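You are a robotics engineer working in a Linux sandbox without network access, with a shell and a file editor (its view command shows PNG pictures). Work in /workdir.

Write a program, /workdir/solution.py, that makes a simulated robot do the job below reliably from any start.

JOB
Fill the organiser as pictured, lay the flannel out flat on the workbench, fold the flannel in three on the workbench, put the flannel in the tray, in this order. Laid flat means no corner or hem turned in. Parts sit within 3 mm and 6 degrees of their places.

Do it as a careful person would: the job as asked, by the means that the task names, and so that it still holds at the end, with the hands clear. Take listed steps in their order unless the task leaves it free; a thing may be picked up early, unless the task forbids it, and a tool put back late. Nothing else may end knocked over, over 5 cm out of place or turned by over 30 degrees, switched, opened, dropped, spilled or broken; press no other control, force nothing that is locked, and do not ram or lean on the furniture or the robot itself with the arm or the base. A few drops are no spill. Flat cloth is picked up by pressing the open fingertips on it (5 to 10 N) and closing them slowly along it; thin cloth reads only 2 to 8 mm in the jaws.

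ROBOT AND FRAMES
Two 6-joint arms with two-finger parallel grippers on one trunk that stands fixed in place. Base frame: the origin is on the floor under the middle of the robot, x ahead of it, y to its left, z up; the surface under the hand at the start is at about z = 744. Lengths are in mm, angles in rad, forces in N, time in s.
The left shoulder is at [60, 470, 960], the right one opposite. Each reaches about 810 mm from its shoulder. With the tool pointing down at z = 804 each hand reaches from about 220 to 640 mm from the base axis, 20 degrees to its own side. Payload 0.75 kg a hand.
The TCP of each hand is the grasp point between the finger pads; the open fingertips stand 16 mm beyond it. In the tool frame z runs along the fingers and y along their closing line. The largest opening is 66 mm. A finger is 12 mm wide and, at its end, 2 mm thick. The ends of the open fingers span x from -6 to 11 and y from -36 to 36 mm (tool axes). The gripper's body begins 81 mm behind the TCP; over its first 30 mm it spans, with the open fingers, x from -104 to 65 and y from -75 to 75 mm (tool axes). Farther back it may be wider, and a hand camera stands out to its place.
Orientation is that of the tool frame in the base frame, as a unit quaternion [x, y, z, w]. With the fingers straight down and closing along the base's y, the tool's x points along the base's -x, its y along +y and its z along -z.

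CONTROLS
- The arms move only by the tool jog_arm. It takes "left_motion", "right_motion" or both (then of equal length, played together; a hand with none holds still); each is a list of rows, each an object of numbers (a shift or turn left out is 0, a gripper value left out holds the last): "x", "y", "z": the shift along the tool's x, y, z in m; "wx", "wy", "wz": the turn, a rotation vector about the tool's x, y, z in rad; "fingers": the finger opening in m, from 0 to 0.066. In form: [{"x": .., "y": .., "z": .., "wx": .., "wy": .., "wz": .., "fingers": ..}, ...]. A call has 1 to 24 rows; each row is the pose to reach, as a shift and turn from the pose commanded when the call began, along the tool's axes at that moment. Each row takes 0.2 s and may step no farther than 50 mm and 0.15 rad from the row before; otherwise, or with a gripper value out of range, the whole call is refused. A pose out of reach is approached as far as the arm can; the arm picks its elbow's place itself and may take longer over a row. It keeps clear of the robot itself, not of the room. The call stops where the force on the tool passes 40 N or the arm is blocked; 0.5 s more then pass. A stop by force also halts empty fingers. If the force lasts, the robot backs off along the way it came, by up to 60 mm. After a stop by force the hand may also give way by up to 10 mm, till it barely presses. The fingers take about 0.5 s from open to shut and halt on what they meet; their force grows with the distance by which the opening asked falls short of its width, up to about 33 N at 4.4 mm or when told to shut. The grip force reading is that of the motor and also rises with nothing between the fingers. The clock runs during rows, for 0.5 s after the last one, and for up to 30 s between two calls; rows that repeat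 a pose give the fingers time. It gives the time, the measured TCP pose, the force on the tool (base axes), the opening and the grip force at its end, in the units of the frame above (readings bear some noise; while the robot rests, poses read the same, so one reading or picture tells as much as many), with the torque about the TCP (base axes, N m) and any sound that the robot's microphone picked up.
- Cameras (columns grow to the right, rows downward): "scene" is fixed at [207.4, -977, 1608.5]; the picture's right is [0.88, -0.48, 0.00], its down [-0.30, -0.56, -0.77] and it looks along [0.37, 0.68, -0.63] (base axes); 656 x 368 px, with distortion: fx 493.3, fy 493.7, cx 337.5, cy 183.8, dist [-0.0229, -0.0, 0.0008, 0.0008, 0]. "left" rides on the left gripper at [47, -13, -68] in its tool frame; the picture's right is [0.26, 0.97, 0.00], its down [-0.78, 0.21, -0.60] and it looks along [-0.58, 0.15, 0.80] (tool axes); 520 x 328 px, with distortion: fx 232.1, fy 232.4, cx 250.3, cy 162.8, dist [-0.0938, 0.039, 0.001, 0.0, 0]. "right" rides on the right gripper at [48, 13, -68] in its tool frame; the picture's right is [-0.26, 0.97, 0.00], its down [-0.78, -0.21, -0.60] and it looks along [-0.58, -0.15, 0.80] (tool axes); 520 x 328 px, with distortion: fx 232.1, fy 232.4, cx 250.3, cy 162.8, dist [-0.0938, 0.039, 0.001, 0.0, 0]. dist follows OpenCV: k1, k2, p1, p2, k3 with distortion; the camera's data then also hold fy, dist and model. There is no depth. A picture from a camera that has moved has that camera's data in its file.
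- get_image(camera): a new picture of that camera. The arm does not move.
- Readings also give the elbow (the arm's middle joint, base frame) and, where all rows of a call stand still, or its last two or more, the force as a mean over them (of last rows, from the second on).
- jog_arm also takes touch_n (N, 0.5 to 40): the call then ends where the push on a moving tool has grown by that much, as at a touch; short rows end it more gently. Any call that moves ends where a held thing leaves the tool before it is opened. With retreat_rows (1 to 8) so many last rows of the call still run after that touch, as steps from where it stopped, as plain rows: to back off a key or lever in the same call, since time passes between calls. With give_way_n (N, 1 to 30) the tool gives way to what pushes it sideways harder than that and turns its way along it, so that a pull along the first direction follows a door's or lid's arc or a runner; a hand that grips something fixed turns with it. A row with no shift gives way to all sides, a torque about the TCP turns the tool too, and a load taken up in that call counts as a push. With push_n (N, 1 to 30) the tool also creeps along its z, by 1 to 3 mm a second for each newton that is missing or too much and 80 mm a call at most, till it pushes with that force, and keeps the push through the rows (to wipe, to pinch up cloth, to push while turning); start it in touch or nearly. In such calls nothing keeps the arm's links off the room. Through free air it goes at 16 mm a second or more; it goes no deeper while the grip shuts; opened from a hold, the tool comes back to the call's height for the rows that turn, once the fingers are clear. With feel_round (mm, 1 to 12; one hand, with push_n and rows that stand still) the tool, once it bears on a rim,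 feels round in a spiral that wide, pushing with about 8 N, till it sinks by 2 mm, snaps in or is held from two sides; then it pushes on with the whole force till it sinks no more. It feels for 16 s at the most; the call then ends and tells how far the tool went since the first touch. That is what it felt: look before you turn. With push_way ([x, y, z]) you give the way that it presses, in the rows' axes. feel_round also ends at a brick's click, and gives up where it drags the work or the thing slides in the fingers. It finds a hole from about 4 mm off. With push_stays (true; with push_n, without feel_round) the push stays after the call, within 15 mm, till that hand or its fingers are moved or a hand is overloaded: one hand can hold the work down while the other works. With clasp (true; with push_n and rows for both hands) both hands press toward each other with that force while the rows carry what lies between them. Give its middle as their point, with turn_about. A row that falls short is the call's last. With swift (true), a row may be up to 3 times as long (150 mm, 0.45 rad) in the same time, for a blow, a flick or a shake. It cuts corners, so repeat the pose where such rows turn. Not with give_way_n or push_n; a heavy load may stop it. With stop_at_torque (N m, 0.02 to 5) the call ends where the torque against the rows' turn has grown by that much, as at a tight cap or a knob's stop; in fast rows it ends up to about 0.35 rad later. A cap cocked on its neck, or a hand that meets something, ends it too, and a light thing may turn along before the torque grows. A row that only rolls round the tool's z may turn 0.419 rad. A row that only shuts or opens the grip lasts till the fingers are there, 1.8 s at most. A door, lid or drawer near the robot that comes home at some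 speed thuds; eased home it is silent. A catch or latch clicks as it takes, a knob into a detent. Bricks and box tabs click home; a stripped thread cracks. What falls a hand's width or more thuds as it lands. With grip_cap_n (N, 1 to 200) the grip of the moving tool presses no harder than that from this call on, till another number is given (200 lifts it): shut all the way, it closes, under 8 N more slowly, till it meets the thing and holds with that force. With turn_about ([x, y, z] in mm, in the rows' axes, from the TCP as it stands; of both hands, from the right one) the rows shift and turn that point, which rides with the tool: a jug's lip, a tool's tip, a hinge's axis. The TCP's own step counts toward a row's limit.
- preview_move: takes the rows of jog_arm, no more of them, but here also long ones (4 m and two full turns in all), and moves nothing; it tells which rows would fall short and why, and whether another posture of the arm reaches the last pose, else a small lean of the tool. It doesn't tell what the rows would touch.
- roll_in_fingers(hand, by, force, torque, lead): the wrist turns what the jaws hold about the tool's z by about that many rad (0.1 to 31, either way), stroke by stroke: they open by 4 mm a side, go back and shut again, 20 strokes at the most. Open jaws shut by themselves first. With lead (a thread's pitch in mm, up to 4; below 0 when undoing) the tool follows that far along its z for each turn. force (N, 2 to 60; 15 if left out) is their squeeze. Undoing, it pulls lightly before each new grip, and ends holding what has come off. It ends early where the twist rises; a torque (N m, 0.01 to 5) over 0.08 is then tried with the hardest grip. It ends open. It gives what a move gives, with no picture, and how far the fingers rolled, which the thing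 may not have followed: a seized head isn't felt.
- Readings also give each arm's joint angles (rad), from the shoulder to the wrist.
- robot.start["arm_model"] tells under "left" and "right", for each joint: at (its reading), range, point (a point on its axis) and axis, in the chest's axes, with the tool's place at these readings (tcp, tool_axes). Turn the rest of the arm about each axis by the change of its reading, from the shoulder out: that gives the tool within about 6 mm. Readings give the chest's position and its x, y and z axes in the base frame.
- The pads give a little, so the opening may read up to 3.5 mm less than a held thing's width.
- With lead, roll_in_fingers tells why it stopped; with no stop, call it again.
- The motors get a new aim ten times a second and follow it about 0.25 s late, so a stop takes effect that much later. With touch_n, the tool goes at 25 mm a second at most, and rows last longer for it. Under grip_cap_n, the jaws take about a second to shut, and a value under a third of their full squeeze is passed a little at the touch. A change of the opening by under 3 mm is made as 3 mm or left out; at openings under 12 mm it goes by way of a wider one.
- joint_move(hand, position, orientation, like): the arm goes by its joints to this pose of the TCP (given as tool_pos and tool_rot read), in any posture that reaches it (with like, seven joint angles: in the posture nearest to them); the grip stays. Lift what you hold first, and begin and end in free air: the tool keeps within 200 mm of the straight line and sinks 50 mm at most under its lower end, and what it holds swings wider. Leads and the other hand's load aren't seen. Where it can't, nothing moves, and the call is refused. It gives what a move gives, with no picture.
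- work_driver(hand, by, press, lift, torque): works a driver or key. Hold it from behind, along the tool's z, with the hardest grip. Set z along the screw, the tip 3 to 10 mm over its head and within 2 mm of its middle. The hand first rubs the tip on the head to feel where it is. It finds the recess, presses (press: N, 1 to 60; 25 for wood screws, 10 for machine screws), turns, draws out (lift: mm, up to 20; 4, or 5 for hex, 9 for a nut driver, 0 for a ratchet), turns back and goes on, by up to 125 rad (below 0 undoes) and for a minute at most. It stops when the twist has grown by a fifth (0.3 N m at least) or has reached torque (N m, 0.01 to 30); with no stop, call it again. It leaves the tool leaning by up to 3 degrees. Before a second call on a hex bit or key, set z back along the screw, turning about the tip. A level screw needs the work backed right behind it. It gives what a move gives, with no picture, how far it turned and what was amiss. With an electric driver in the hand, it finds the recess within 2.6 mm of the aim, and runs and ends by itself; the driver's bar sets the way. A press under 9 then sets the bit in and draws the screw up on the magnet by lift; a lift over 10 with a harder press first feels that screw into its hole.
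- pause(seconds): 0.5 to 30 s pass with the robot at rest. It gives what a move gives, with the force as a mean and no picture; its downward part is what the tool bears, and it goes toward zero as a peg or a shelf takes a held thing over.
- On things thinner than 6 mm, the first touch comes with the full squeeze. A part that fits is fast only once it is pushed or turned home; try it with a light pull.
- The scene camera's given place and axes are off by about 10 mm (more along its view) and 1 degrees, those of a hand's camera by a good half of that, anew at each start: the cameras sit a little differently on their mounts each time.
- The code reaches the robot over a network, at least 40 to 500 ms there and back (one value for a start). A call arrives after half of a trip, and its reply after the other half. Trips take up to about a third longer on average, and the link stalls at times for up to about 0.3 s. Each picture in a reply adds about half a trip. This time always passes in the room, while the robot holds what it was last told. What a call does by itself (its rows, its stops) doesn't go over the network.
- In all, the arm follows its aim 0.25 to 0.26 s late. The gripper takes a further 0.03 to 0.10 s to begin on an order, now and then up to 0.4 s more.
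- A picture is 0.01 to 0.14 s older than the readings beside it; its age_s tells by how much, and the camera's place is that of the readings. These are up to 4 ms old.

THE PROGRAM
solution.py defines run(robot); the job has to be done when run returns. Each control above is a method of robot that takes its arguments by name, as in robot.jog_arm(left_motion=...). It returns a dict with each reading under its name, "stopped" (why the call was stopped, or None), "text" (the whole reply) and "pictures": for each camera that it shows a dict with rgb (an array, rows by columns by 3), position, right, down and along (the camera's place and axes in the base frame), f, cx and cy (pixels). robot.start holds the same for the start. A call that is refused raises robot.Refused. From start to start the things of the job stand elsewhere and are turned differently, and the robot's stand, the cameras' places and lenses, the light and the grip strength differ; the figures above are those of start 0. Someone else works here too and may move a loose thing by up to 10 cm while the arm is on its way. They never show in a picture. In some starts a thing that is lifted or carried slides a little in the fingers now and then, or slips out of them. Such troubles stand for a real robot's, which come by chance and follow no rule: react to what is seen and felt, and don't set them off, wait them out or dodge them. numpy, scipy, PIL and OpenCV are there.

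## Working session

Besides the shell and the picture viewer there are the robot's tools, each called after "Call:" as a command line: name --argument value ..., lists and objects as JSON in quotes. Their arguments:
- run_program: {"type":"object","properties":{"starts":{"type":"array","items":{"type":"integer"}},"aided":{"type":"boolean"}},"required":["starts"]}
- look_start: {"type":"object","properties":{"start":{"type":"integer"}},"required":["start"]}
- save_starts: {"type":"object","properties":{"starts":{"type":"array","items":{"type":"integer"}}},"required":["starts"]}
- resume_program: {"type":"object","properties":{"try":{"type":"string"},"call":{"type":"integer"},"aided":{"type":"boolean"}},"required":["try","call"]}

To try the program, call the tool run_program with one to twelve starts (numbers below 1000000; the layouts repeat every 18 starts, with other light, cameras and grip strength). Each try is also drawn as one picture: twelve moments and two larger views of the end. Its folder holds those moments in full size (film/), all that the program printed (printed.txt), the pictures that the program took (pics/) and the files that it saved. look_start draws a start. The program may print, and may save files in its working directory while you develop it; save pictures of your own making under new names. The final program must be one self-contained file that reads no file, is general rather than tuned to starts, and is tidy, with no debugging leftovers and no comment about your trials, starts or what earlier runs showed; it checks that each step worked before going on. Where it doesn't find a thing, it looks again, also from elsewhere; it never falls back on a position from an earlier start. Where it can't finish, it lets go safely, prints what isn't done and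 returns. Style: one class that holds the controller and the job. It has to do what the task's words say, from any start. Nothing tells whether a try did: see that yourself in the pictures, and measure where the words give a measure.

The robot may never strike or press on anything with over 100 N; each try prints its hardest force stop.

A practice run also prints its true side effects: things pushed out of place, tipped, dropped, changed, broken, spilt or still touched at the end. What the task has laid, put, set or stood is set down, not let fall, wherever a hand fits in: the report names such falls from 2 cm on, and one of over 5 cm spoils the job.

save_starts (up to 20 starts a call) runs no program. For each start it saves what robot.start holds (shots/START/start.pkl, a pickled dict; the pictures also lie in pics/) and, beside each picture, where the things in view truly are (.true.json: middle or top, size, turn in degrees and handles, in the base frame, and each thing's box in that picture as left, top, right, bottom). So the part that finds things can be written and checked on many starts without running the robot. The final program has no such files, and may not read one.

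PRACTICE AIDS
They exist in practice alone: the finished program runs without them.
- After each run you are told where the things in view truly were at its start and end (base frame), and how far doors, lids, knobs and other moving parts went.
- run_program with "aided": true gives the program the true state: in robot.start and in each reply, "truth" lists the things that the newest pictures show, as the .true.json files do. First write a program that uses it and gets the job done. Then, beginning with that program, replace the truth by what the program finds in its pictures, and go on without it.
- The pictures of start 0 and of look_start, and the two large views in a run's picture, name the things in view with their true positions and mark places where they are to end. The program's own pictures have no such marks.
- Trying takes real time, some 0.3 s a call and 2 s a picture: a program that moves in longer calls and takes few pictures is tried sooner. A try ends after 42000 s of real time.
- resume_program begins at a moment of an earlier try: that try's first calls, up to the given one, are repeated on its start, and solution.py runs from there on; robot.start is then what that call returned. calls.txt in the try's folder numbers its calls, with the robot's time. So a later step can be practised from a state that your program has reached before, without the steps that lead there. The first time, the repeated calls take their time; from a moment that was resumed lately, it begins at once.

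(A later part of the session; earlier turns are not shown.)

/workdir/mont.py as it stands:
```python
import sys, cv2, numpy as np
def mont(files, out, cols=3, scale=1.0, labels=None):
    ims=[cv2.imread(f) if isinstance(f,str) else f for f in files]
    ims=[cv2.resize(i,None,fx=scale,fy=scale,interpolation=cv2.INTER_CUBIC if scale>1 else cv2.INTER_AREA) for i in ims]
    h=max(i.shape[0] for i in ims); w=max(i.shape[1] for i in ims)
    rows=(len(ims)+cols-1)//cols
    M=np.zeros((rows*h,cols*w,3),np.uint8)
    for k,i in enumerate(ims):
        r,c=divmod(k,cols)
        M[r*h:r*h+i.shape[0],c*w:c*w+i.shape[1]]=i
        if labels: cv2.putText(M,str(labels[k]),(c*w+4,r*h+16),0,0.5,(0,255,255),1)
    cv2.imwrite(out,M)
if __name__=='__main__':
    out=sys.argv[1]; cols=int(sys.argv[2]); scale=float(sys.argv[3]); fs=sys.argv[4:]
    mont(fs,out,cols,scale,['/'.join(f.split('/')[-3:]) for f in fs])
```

View /workdir/tmp/fl.png

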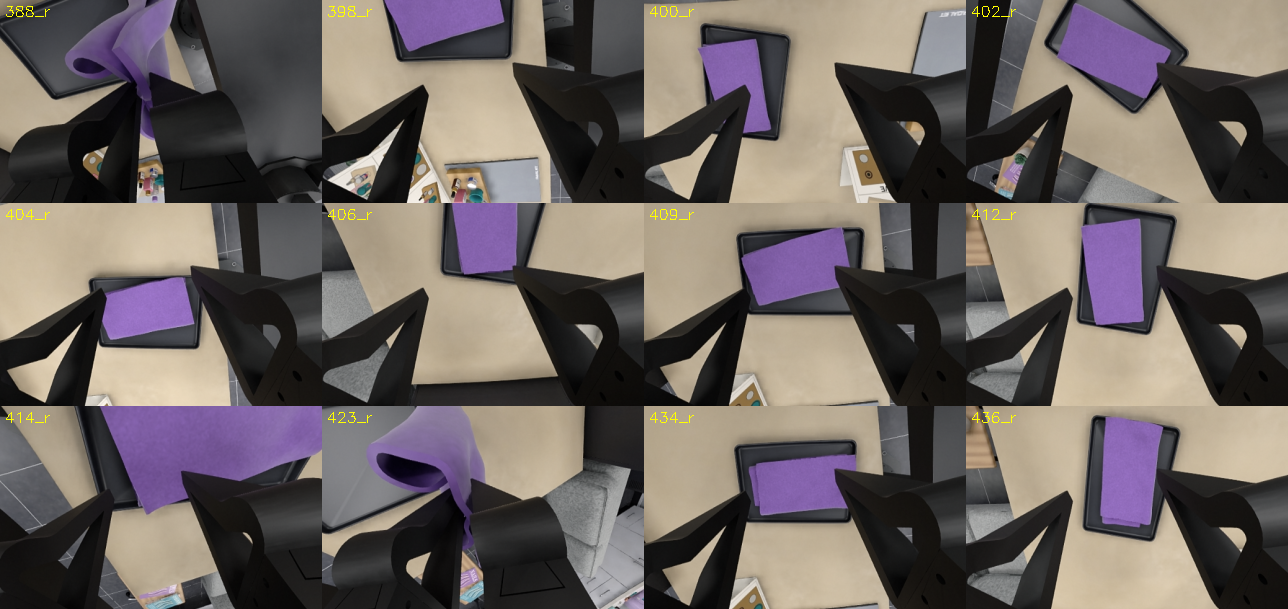

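Call:
run_program --starts '[29081,30090,31099,32108,33117,34126,35135,36144,37153]' --aided false

```text
start 29081: the program ran to its end; ended at 943 s after 432 calls; force stops 0; side effects: none; picture: runs/076_start29081/film.png
truly, at the start (base frame, mm): cleanser bottle middle [343.0, 251.0, 786.0], turned -85.0 degrees; rose toner flask middle [298.0, 427.0, 784.0], turned -44.0 degrees; serum dropper bottle middle [349.0, 348.0, 781.0], turned -63.0 degrees; clay mask pot middle [266.0, 319.0, 765.0], turned -151.0 degrees; mask mixing cup middle [236.0, 211.0, 763.0], turned -49.0 degrees; eye balm pot middle [215.0, 421.0, 763.0], turned -94.0 degrees; flannel middle [437.0, 38.0, 751.0], its own corners [[465.0, -53.0, 737.0], [452.0, 17.0, 737.0], [464.0, 223.0, 745.0], [584.0, 12.0, 738.0]], 41% lying open; workbench top [592.0, 3.0, 734.0], turned -85.0 degrees; cloth tray top [436.0, -275.0, 738.0], turned -114.0 degrees; tray middle [436.0, -275.0, 744.0], turned -114.0 degrees; facial kit board middle [370.0, 329.0, 738.0], turned -85.0 degrees; facial organiser middle [465.0, 338.0, 755.0], turned -85.0 degrees
truly, at the end (base frame, mm): cleanser bottle middle [490.0, 406.0, 796.0], turned -84.0 degrees; rose toner flask middle [496.0, 341.0, 794.0], turned -84.0 degrees; serum dropper bottle middle [501.0, 274.0, 791.0], turned -88.0 degrees; clay mask pot middle [429.0, 400.0, 775.0], turned -84.0 degrees; mask mixing cup middle [436.0, 334.0, 773.0], turned 137.0 degrees; eye balm pot middle [442.0, 269.0, 773.0], turned -84.0 degrees; flannel middle [443.0, -271.0, 747.0], its own corners [[575.0, -287.0, 747.0], [360.0, -172.0, 747.0], [309.0, -268.0, 759.0], [516.0, -376.0, 761.0]], 36% lying open; workbench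 top [592.0, 3.0, 734.0], turned -85.0 degrees; cloth tray top [436.0, -276.0, 738.0], turned -114.0 degrees; facial kit board middle [371.0, 329.0, 738.0], turned -85.0 degrees; facial organiser middle [465.0, 338.0, 755.0], turned -85.0 degrees; tray middle [436.0, -276.0, 744.0], turned -114.0 degrees
The job is done.

start 30090: the program ran to its end; ended at 849 s after 400 calls; force stops 0; side effects: none; picture: runs/076_start30090/film.png
truly, at the start (base frame, mm): cleanser bottle middle [422.0, 325.0, 795.0], turned -92.0 degrees; rose toner flask middle [457.0, 460.0, 793.0], turned -164.0 degrees; serum dropper bottle middle [425.0, 400.0, 790.0], turned -92.0 degrees; clay mask pot middle [327.0, 408.0, 774.0], turned 43.0 degrees; mask mixing cup middle [342.0, 325.0, 772.0], turned -92.0 degrees; eye balm pot middle [357.0, 514.0, 772.0], turned 179.0 degrees; flannel middle [489.0, 102.0, 760.0], its own corners [[505.0, 8.0, 746.0], [501.0, 80.0, 746.0], [540.0, 282.0, 754.0], [631.0, 57.0, 747.0]], 41% lying open; workbench top [638.0, 48.0, 743.0], turned -92.0 degrees; cloth tray top [453.0, -218.0, 747.0], turned -115.0 degrees; tray middle [453.0, -218.0, 753.0], turned -115.0 degrees; facial kit board middle [460.0, 399.0, 747.0], turned -92.0 degrees
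truly, at the end (base frame, mm): cleanser bottle middle [588.0, 460.0, 805.0], turned -92.0 degrees; rose toner flask middle [586.0, 394.0, 803.0], turned 89.0 degrees; serum dropper bottle middle [585.0, 328.0, 800.0], turned -94.0 degrees; clay mask pot middle [528.0, 462.0, 784.0], turned -90.0 degrees; mask mixing cup middle [526.0, 396.0, 782.0], turned 59.0 degrees; eye balm pot middle [525.0, 330.0, 782.0], turned -89.0 degrees; flannel middle [453.0, -220.0, 756.0], its own corners [[581.0, -220.0, 756.0], [356.0, -126.0, 757.0], [325.0, -245.0, 764.0], [542.0, -330.0, 756.0]], 37% lying open; workbench top [638.0, 48.0, 743.0], turned -92.0 degrees; cloth tray top [453.0, -218.0, 747.0], turned -115.0 degrees; facial kit board middle [460.0, 399.0, 747.0], turned -92.0 degrees; facial organiser middle [556.0, 395.0, 764.0], turned -92.0 degrees; tray middle [453.0, -218.0, 753.0], turned -115.0 degrees
The job is done.

start 31099: the program ran to its end; ended at 664 s after 374 calls; force stops 0; side effects: none; picture: runs/076_start31099/film.png
truly, at the start (base frame, mm): cleanser bottle middle [352.0, 254.0, 787.0], turned -84.0 degrees; rose toner flask middle [327.0, 431.0, 785.0], turned 64.0 degrees; serum dropper bottle middle [330.0, 351.0, 782.0], turned 36.0 degrees; clay mask pot middle [264.0, 321.0, 766.0], turned -84.0 degrees; mask mixing cup middle [274.0, 190.0, 761.0], turned -16.0 degrees; eye balm pot middle [245.0, 390.0, 764.0], turned -34.0 degrees; flannel middle [448.0, 42.0, 752.0], its own corners [[477.0, -48.0, 738.0], [464.0, 22.0, 738.0], [474.0, 228.0, 746.0], [595.0, 18.0, 739.0]], 41% lying open; workbench top [604.0, 10.0, 735.0], turned -84.0 degrees; cloth tray top [428.0, -331.0, 739.0], turned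 -89.0 degrees; tray middle [428.0, -331.0, 745.0], turned -89.0 degrees; facial kit board middle [379.0, 333.0, 739.0], turned -84.0 degrees; facial organiser middle [473.0, 343.0, 756.0], turned -84.0 degrees
truly, at the end (base frame, mm): cleanser bottle middle [497.0, 412.0, 797.0], turned -84.0 degrees; rose toner flask middle [504.0, 346.0, 795.0], turned 97.0 degrees; serum dropper bottle middle [511.0, 280.0, 792.0], turned -84.0 degrees; clay mask pot middle [437.0, 405.0, 776.0], turned -82.0 degrees; mask mixing cup middle [444.0, 339.0, 774.0], turned -140.0 degrees; eye balm pot middle [451.0, 273.0, 774.0], turned -82.0 degrees; flannel middle [427.0, -315.0, 750.0], its own corners [[315.0, -372.0, 760.0], [547.0, -342.0, 748.0], [542.0, -238.0, 768.0], [305.0, -271.0, 743.0]], 36% lying open; workbench top [604.0, 10.0, 735.0], turned -84.0 degrees; cloth tray top [428.0, -331.0, 739.0], turned -89.0 degrees; facial kit board middle [379.0, 333.0, 739.0], turned -84.0 degrees; facial organiser middle [474.0, 343.0, 756.0], turned -84.0 degrees; tray middle [428.0, -331.0, 745.0], turned -89.0 degrees
The job is done.

start 32108: the program ran to its end; ended at 693 s after 379 calls; force stops 0; side effects: none; picture: runs/076_start32108/film.png
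truly, at the start (base frame, mm): cleanser bottle middle [426.0, 226.0, 783.0], turned -91.0 degrees; rose toner flask middle [428.0, 376.0, 781.0], turned -91.0 degrees; serum dropper bottle middle [427.0, 301.0, 778.0], turned -91.0 degrees; clay mask pot middle [347.0, 302.0, 762.0], turned -91.0 degrees; mask mixing cup middle [355.0, 173.0, 759.0], turned 73.0 degrees; eye balm pot middle [358.0, 409.0, 760.0], turned 141.0 degrees; flannel middle [495.0, 4.0, 748.0], its own corners [[512.0, -90.0, 734.0], [508.0, -18.0, 734.0], [543.0, 185.0, 742.0], [638.0, -39.0, 735.0]], 41% lying open; workbench top [646.0, -48.0, 731.0], turned -91.0 degrees; cloth tray top [438.0, -398.0, 735.0], turned -104.0 degrees; tray middle [438.0, -398.0, 741.0], turned -104.0 degrees; facial kit board middle [462.0, 300.0, 735.0], turned -91.0 degrees; facial organiser middle [557.0, 298.0, 752.0], turned -91.0 degrees
truly, at the end (base frame, mm): cleanser bottle middle [588.0, 363.0, 793.0], turned -91.0 degrees; rose toner flask middle [588.0, 297.0, 791.0], turned -90.0 degrees; serum dropper bottle middle [587.0, 231.0, 788.0], turned -91.0 degrees; clay mask pot middle [528.0, 364.0, 772.0], turned -89.0 degrees; mask mixing cup middle [528.0, 298.0, 770.0], turned -120.0 degrees; eye balm pot middle [527.0, 233.0, 770.0], turned -90.0 degrees; flannel middle [432.0, -388.0, 745.0], its own corners [[309.0, -420.0, 744.0], [545.0, -446.0, 744.0], [560.0, -333.0, 768.0], [316.0, -316.0, 746.0]], 36% lying open; workbench top [646.0, -48.0, 731.0], turned -91.0 degrees; cloth tray top [438.0, -398.0, 735.0], turned -104.0 degrees; tray middle [438.0, -398.0, 741.0], turned -104.0 degrees; facial kit board middle [462.0, 300.0, 735.0], turned -91.0 degrees; facial organiser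 middle [557.0, 298.0, 752.0], turned -91.0 degrees
The job is done.

start 33117: the program ran to its end; ended at 701 s after 388 calls; force stops 0; side effects: none; picture: runs/076_start33117/film.png
truly, at the start (base frame, mm): cleanser bottle middle [396.0, 237.0, 797.0], turned -88.0 degrees; rose toner flask middle [338.0, 420.0, 795.0], turned 147.0 degrees; serum dropper bottle middle [384.0, 355.0, 792.0], turned -163.0 degrees; clay mask pot middle [314.0, 310.0, 776.0], turned -88.0 degrees; mask mixing cup middle [317.0, 232.0, 775.0], turned -88.0 degrees; eye balm pot middle [256.0, 471.0, 762.0], turned -172.0 degrees; flannel middle [477.0, 19.0, 763.0], its own corners [[499.0, -73.0, 749.0], [491.0, -2.0, 748.0], [516.0, 202.0, 756.0], [622.0, -16.0, 750.0]], 41% lying open; workbench top [630.0, -25.0, 745.0], turned -88.0 degrees; cloth tray top [481.0, -264.0, 749.0], turned -105.0 degrees; facial kit board middle [429.0, 313.0, 749.0], turned -88.0 degrees; facial organiser middle [524.0, 317.0, 766.0], turned -88.0 degrees; tray middle [481.0, -264.0, 755.0], turned -105.0 degrees; facial leaflet middle [778.0, 225.0, 878.0], turned -77.0 degrees
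truly, at the end (base frame, mm): cleanser bottle middle [552.0, 384.0, 807.0], turned -87.0 degrees; rose toner flask middle [554.0, 318.0, 805.0], turned 94.0 degrees; serum dropper bottle middle [557.0, 251.0, 802.0], turned -88.0 degrees; clay mask pot middle [493.0, 381.0, 786.0], turned -87.0 degrees; mask mixing cup middle [495.0, 315.0, 785.0], turned 67.0 degrees; eye balm pot middle [497.0, 249.0, 784.0], turned -85.0 degrees; flannel middle [482.0, -262.0, 759.0], its own corners [[609.0, -267.0, 758.0], [386.0, -178.0, 763.0], [355.0, -278.0, 770.0], [547.0, -357.0, 768.0]], 37% lying open; workbench top [630.0, -25.0, 745.0], turned -88.0 degrees; cloth tray top [481.0, -264.0, 749.0], turned -105.0 degrees; facial kit board middle [429.0, 313.0, 749.0], turned -88.0 degrees; facial organiser middle [524.0, 317.0, 766.0], turned -88.0 degrees; tray middle [481.0, -264.0, 755.0], turned -105.0 degrees
The job is done.

start 34126: the program ran to its end; ended at 877 s after 394 calls; force stops 0; side effects: none; picture: runs/076_start34126/film.png
truly, at the start (base frame, mm): cleanser bottle middle [402.0, 290.0, 797.0], turned -90.0 degrees; rose toner flask middle [340.0, 482.0, 795.0], turned -98.0 degrees; serum dropper bottle middle [402.0, 365.0, 792.0], turned -90.0 degrees; clay mask pot middle [339.0, 372.0, 776.0], turned 81.0 degrees; mask mixing cup middle [322.0, 287.0, 774.0], turned -90.0 degrees; eye balm pot middle [281.0, 442.0, 774.0], turned 54.0 degrees; flannel middle [476.0, 69.0, 762.0], its own corners [[495.0, -24.0, 748.0], [489.0, 47.0, 748.0], [520.0, 251.0, 756.0], [619.0, 29.0, 749.0]], 41% lying open; workbench top [627.0, 20.0, 745.0], turned -90.0 degrees; cloth tray top [475.0, -214.0, 749.0], turned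 -88.0 degrees; facial kit board middle [437.0, 365.0, 749.0], turned -90.0 degrees; tray middle [475.0, -214.0, 755.0], turned -88.0 degrees; facial organiser middle [532.0, 365.0, 766.0], turned -90.0 degrees; facial leaflet middle [762.0, 257.0, 878.0], turned -102.0 degrees
truly, at the end (base frame, mm): cleanser bottle middle [562.0, 431.0, 807.0], turned -90.0 degrees; rose toner flask middle [561.0, 365.0, 805.0], turned -89.0 degrees; serum dropper bottle middle [563.0, 299.0, 802.0], turned -91.0 degrees; clay mask pot middle [501.0, 431.0, 786.0], turned -90.0 degrees; mask mixing cup middle [502.0, 365.0, 784.0], turned 77.0 degrees; eye balm pot middle [502.0, 299.0, 784.0], turned -90.0 degrees; flannel middle [484.0, -208.0, 759.0], its own corners [[603.0, -162.0, 772.0], [366.0, -158.0, 758.0], [358.0, -256.0, 774.0], [597.0, -266.0, 766.0]], 34% lying open; workbench top [627.0, 20.0, 745.0], turned -90.0 degrees; cloth tray top [475.0, -214.0, 749.0], turned -88.0 degrees; facial kit board middle [437.0, 365.0, 749.0], turned -90.0 degrees; facial organiser middle [532.0, 365.0, 766.0], turned -90.0 degrees; tray middle [475.0, -214.0, 755.0], turned -88.0 degrees
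The job is done.

start 35135: the program ran to its end; ended at 963 s after 474 calls; force stops 0; side effects: none; picture: runs/076_start35135/film.png
truly, at the start (base frame, mm): cleanser bottle middle [426.0, 358.0, 782.0], turned -96.0 degrees; rose toner flask middle [471.0, 525.0, 780.0], turned 52.0 degrees; serum dropper bottle middle [433.0, 432.0, 777.0], turned -96.0 degrees; clay mask pot middle [348.0, 489.0, 761.0], turned 16.0 degrees; mask mixing cup middle [339.0, 341.0, 760.0], turned 140.0 degrees; eye balm pot middle [328.0, 561.0, 759.0], turned -137.0 degrees; flannel middle [478.0, 131.0, 748.0], its own corners [[487.0, 36.0, 734.0], [489.0, 108.0, 733.0], [540.0, 307.0, 741.0], [617.0, 77.0, 734.0]], 41% lying open; workbench top [623.0, 67.0, 730.0], turned -96.0 degrees; cloth tray top [430.0, -260.0, 734.0], turned -93.0 degrees; tray middle [430.0, -260.0, 740.0], turned -93.0 degrees; facial kit board middle [468.0, 429.0, 734.0], turned -96.0 degrees; facial organiser middle [563.0, 420.0, 751.0], turned -96.0 degrees
truly, at the end (base frame, mm): cleanser bottle middle [599.0, 483.0, 792.0], turned -95.0 degrees; rose toner flask middle [592.0, 416.0, 790.0], turned 85.0 degrees; serum dropper bottle middle [587.0, 351.0, 787.0], turned -96.0 degrees; clay mask pot middle [539.0, 488.0, 771.0], turned -93.0 degrees; mask mixing cup middle [532.0, 422.0, 770.0], turned -57.0 degrees; eye balm pot middle [526.0, 356.0, 769.0], turned -96.0 degrees; flannel middle [427.0, -261.0, 745.0], its own corners [[302.0, -275.0, 760.0], [535.0, -329.0, 745.0], [552.0, -221.0, 758.0], [328.0, -182.0, 748.0]], 34% lying open; workbench top [623.0, 67.0, 730.0], turned -96.0 degrees; cloth tray top [430.0, -260.0, 734.0], turned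 -93.0 degrees; facial kit board middle [468.0, 429.0, 734.0], turned -96.0 degrees; tray middle [430.0, -260.0, 740.0], turned -93.0 degrees; facial organiser middle [562.0, 420.0, 751.0], turned -96.0 degrees
The job is done.

start 36144: the program ran to its end; ended at 731 s after 384 calls; force stops 0; side effects: none; picture: runs/076_start36144/film.png
truly, at the start (base frame, mm): cleanser bottle middle [406.0, 219.0, 787.0], turned -88.0 degrees; rose toner flask middle [407.0, 470.0, 752.0], turned -13.0 degrees; serum dropper bottle middle [331.0, 353.0, 782.0], turned -50.0 degrees; clay mask pot middle [323.0, 291.0, 766.0], turned -88.0 degrees; mask mixing cup middle [337.0, 188.0, 765.0], turned 34.0 degrees; eye balm pot middle [275.0, 372.0, 764.0], turned -168.0 degrees; flannel middle [488.0, 2.0, 753.0], its own corners [[511.0, -90.0, 738.0], [502.0, -19.0, 738.0], [526.0, 185.0, 746.0], [633.0, -32.0, 740.0]], 41% lying open; workbench top [641.0, -41.0, 736.0], turned -88.0 degrees; cloth tray top [488.0, -311.0, 739.0], turned -115.0 degrees; facial kit board middle [437.0, 296.0, 739.0], turned -88.0 degrees; facial organiser middle [532.0, 300.0, 756.0], turned -88.0 degrees; tray middle [488.0, -311.0, 745.0], turned -115.0 degrees; facial leaflet middle [765.0, 286.0, 868.0], turned -83.0 degrees
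truly, at the end (base frame, mm): cleanser bottle middle [560.0, 366.0, 797.0], turned -88.0 degrees; rose toner flask middle [563.0, 301.0, 795.0], turned -86.0 degrees; serum dropper bottle middle [566.0, 235.0, 792.0], turned -88.0 degrees; clay mask pot middle [501.0, 364.0, 776.0], turned -86.0 degrees; mask mixing cup middle [503.0, 298.0, 775.0], turned -144.0 degrees; eye balm pot middle [506.0, 232.0, 774.0], turned -87.0 degrees; flannel middle [487.0, -323.0, 749.0], its own corners [[615.0, -317.0, 748.0], [395.0, -241.0, 749.0], [352.0, -336.0, 758.0], [579.0, -423.0, 752.0]], 36% lying open; cloth tray top [488.0, -311.0, 739.0], turned -115.0 degrees; facial kit board middle [438.0, 296.0, 739.0], turned -88.0 degrees; tray middle [488.0, -311.0, 745.0], turned -115.0 degrees; facial organiser middle [533.0, 300.0, 756.0], turned -88.0 degrees
The job is done.

start 37153: the program ran to its end; ended at 953 s after 513 calls; force stops 0; side effects: none; picture: runs/076_start37153/film.png
truly, at the start (base frame, mm): cleanser bottle middle [361.0, 408.0, 794.0], turned -180.0 degrees; rose toner flask middle [303.0, 448.0, 792.0], turned -5.0 degrees; serum dropper bottle middle [351.0, 550.0, 755.0], turned -175.0 degrees; clay mask pot middle [282.0, 377.0, 773.0], turned -84.0 degrees; mask mixing cup middle [265.0, 289.0, 771.0], turned -88.0 degrees; eye balm pot middle [244.0, 469.0, 771.0], turned 108.0 degrees; flannel middle [467.0, 99.0, 759.0], its own corners [[495.0, 8.0, 745.0], [482.0, 79.0, 744.0], [492.0, 285.0, 753.0], [614.0, 74.0, 746.0]], 41% lying open; workbench top [622.0, 66.0, 742.0], turned -84.0 degrees; cloth tray top [507.0, -285.0, 746.0], turned -109.0 degrees; facial kit board middle [397.0, 389.0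, 746.0], turned -84.0 degrees; facial organiser middle [491.0, 399.0, 763.0], turned -84.0 degrees; tray middle [507.0, -285.0, 752.0], turned -109.0 degrees; facial leaflet middle [730.0, 348.0, 874.0], turned -97.0 degrees
truly, at the end (base frame, mm): cleanser bottle middle [514.0, 468.0, 804.0], turned -83.0 degrees; rose toner flask middle [521.0, 402.0, 802.0], turned 98.0 degrees; serum dropper bottle middle [529.0, 336.0, 799.0], turned -84.0 degrees; clay mask pot middle [455.0, 461.0, 783.0], turned -83.0 degrees; mask mixing cup middle [461.0, 395.0, 781.0], turned 149.0 degrees; eye balm pot middle [470.0, 330.0, 781.0], turned -82.0 degrees; flannel middle [508.0, -269.0, 755.0], its own corners [[631.0, -241.0, 755.0], [391.0, -197.0, 760.0], [399.0, -323.0, 764.0], [619.0, -356.0, 766.0]], 36% lying open; workbench top [622.0, 66.0, 742.0], turned -84.0 degrees; cloth tray top [506.0, -285.0, 746.0], turned -109.0 degrees; facial kit board middle [397.0, 389.0, 746.0], turned -84.0 degrees; facial organiser middle [491.0, 399.0, 763.0], turned -84.0 degrees; tray middle [506.0, -285.0, 752.0], turned -109.0 degrees
The job is done.
```

```bash
cd /workdir; grep -v -E 's (jog_arm|get_image|preview_move|joint_move)$' runs/076*/calls.txt | head; python3 ck.py 076
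```

```text
runs/076_start29081 two-hand pinches 3
runs/076_start30090 two-hand pinches 3
runs/076_start31099 two-hand pinches 3
runs/076_start32108 two-hand pinches 3
runs/076_start33117 two-hand pinches 3
runs/076_start34126 two-hand pinches 3
runs/076_start35135 two-hand pinches 7
runs/076_start36144 two-hand pinches 3
runs/076_start37153 two-hand pinches 3
```

View /workdir/tmp/fl.png

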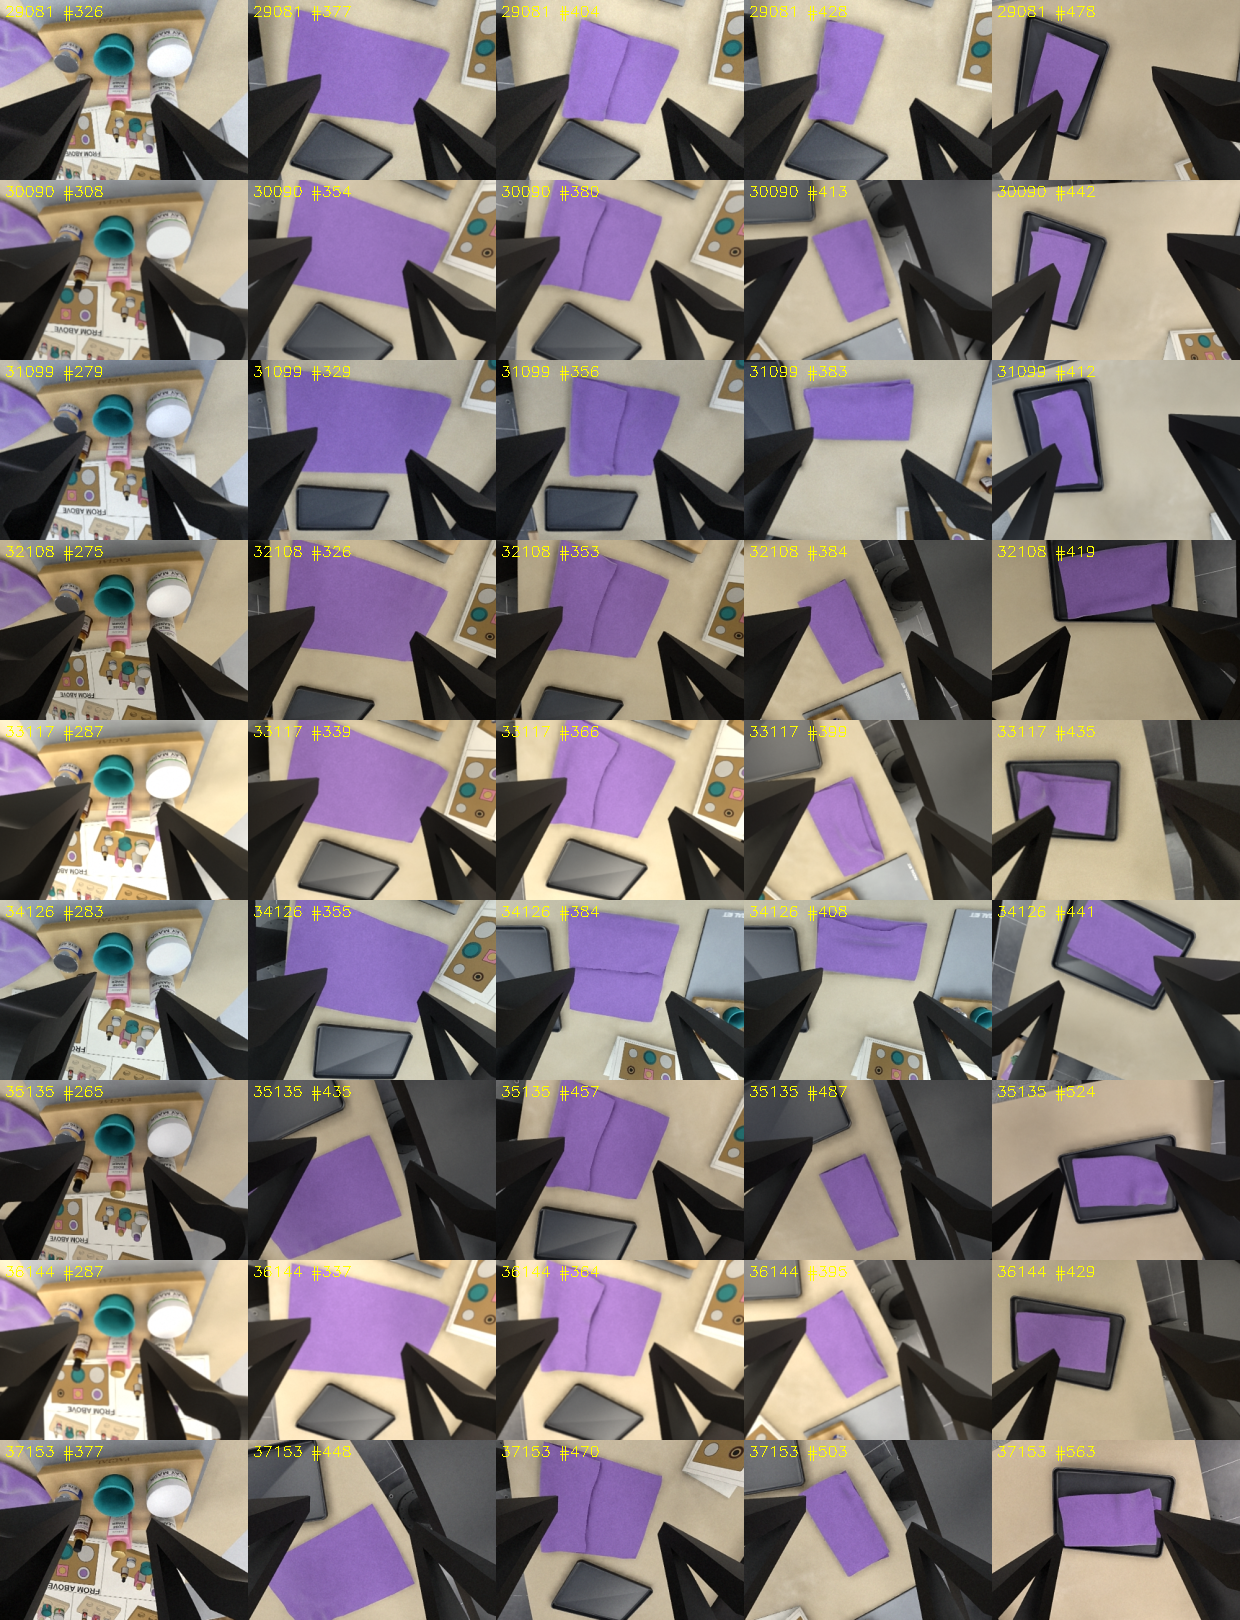

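```bash
cd /workdir && cmp solution.py tmp/solution_075.py && echo "same as tested build" && python3 -m py_compile solution.py && echo compiles && wc -l solution.py && grep -n "^class \|^def \|^import \|^from " solution.py; echo "--- leftovers:"; grep -nE "truth|open\(|pickle|imwrite|imread|np\.load|np\.save|DEBUG|debug|TODO" solution.py || echo none
```

```text
same as tested build
compiles
2152 solution.py
6:import functools
7:import itertools
8:import re
9:from types import SimpleNamespace
11:import cv2
12:import numpy as np
13:from numpy.linalg import inv, norm
14:from scipy.spatial.transform import Rotation
17:class FacialJob:
2151:def run(robot):
--- leftovers:
none
```

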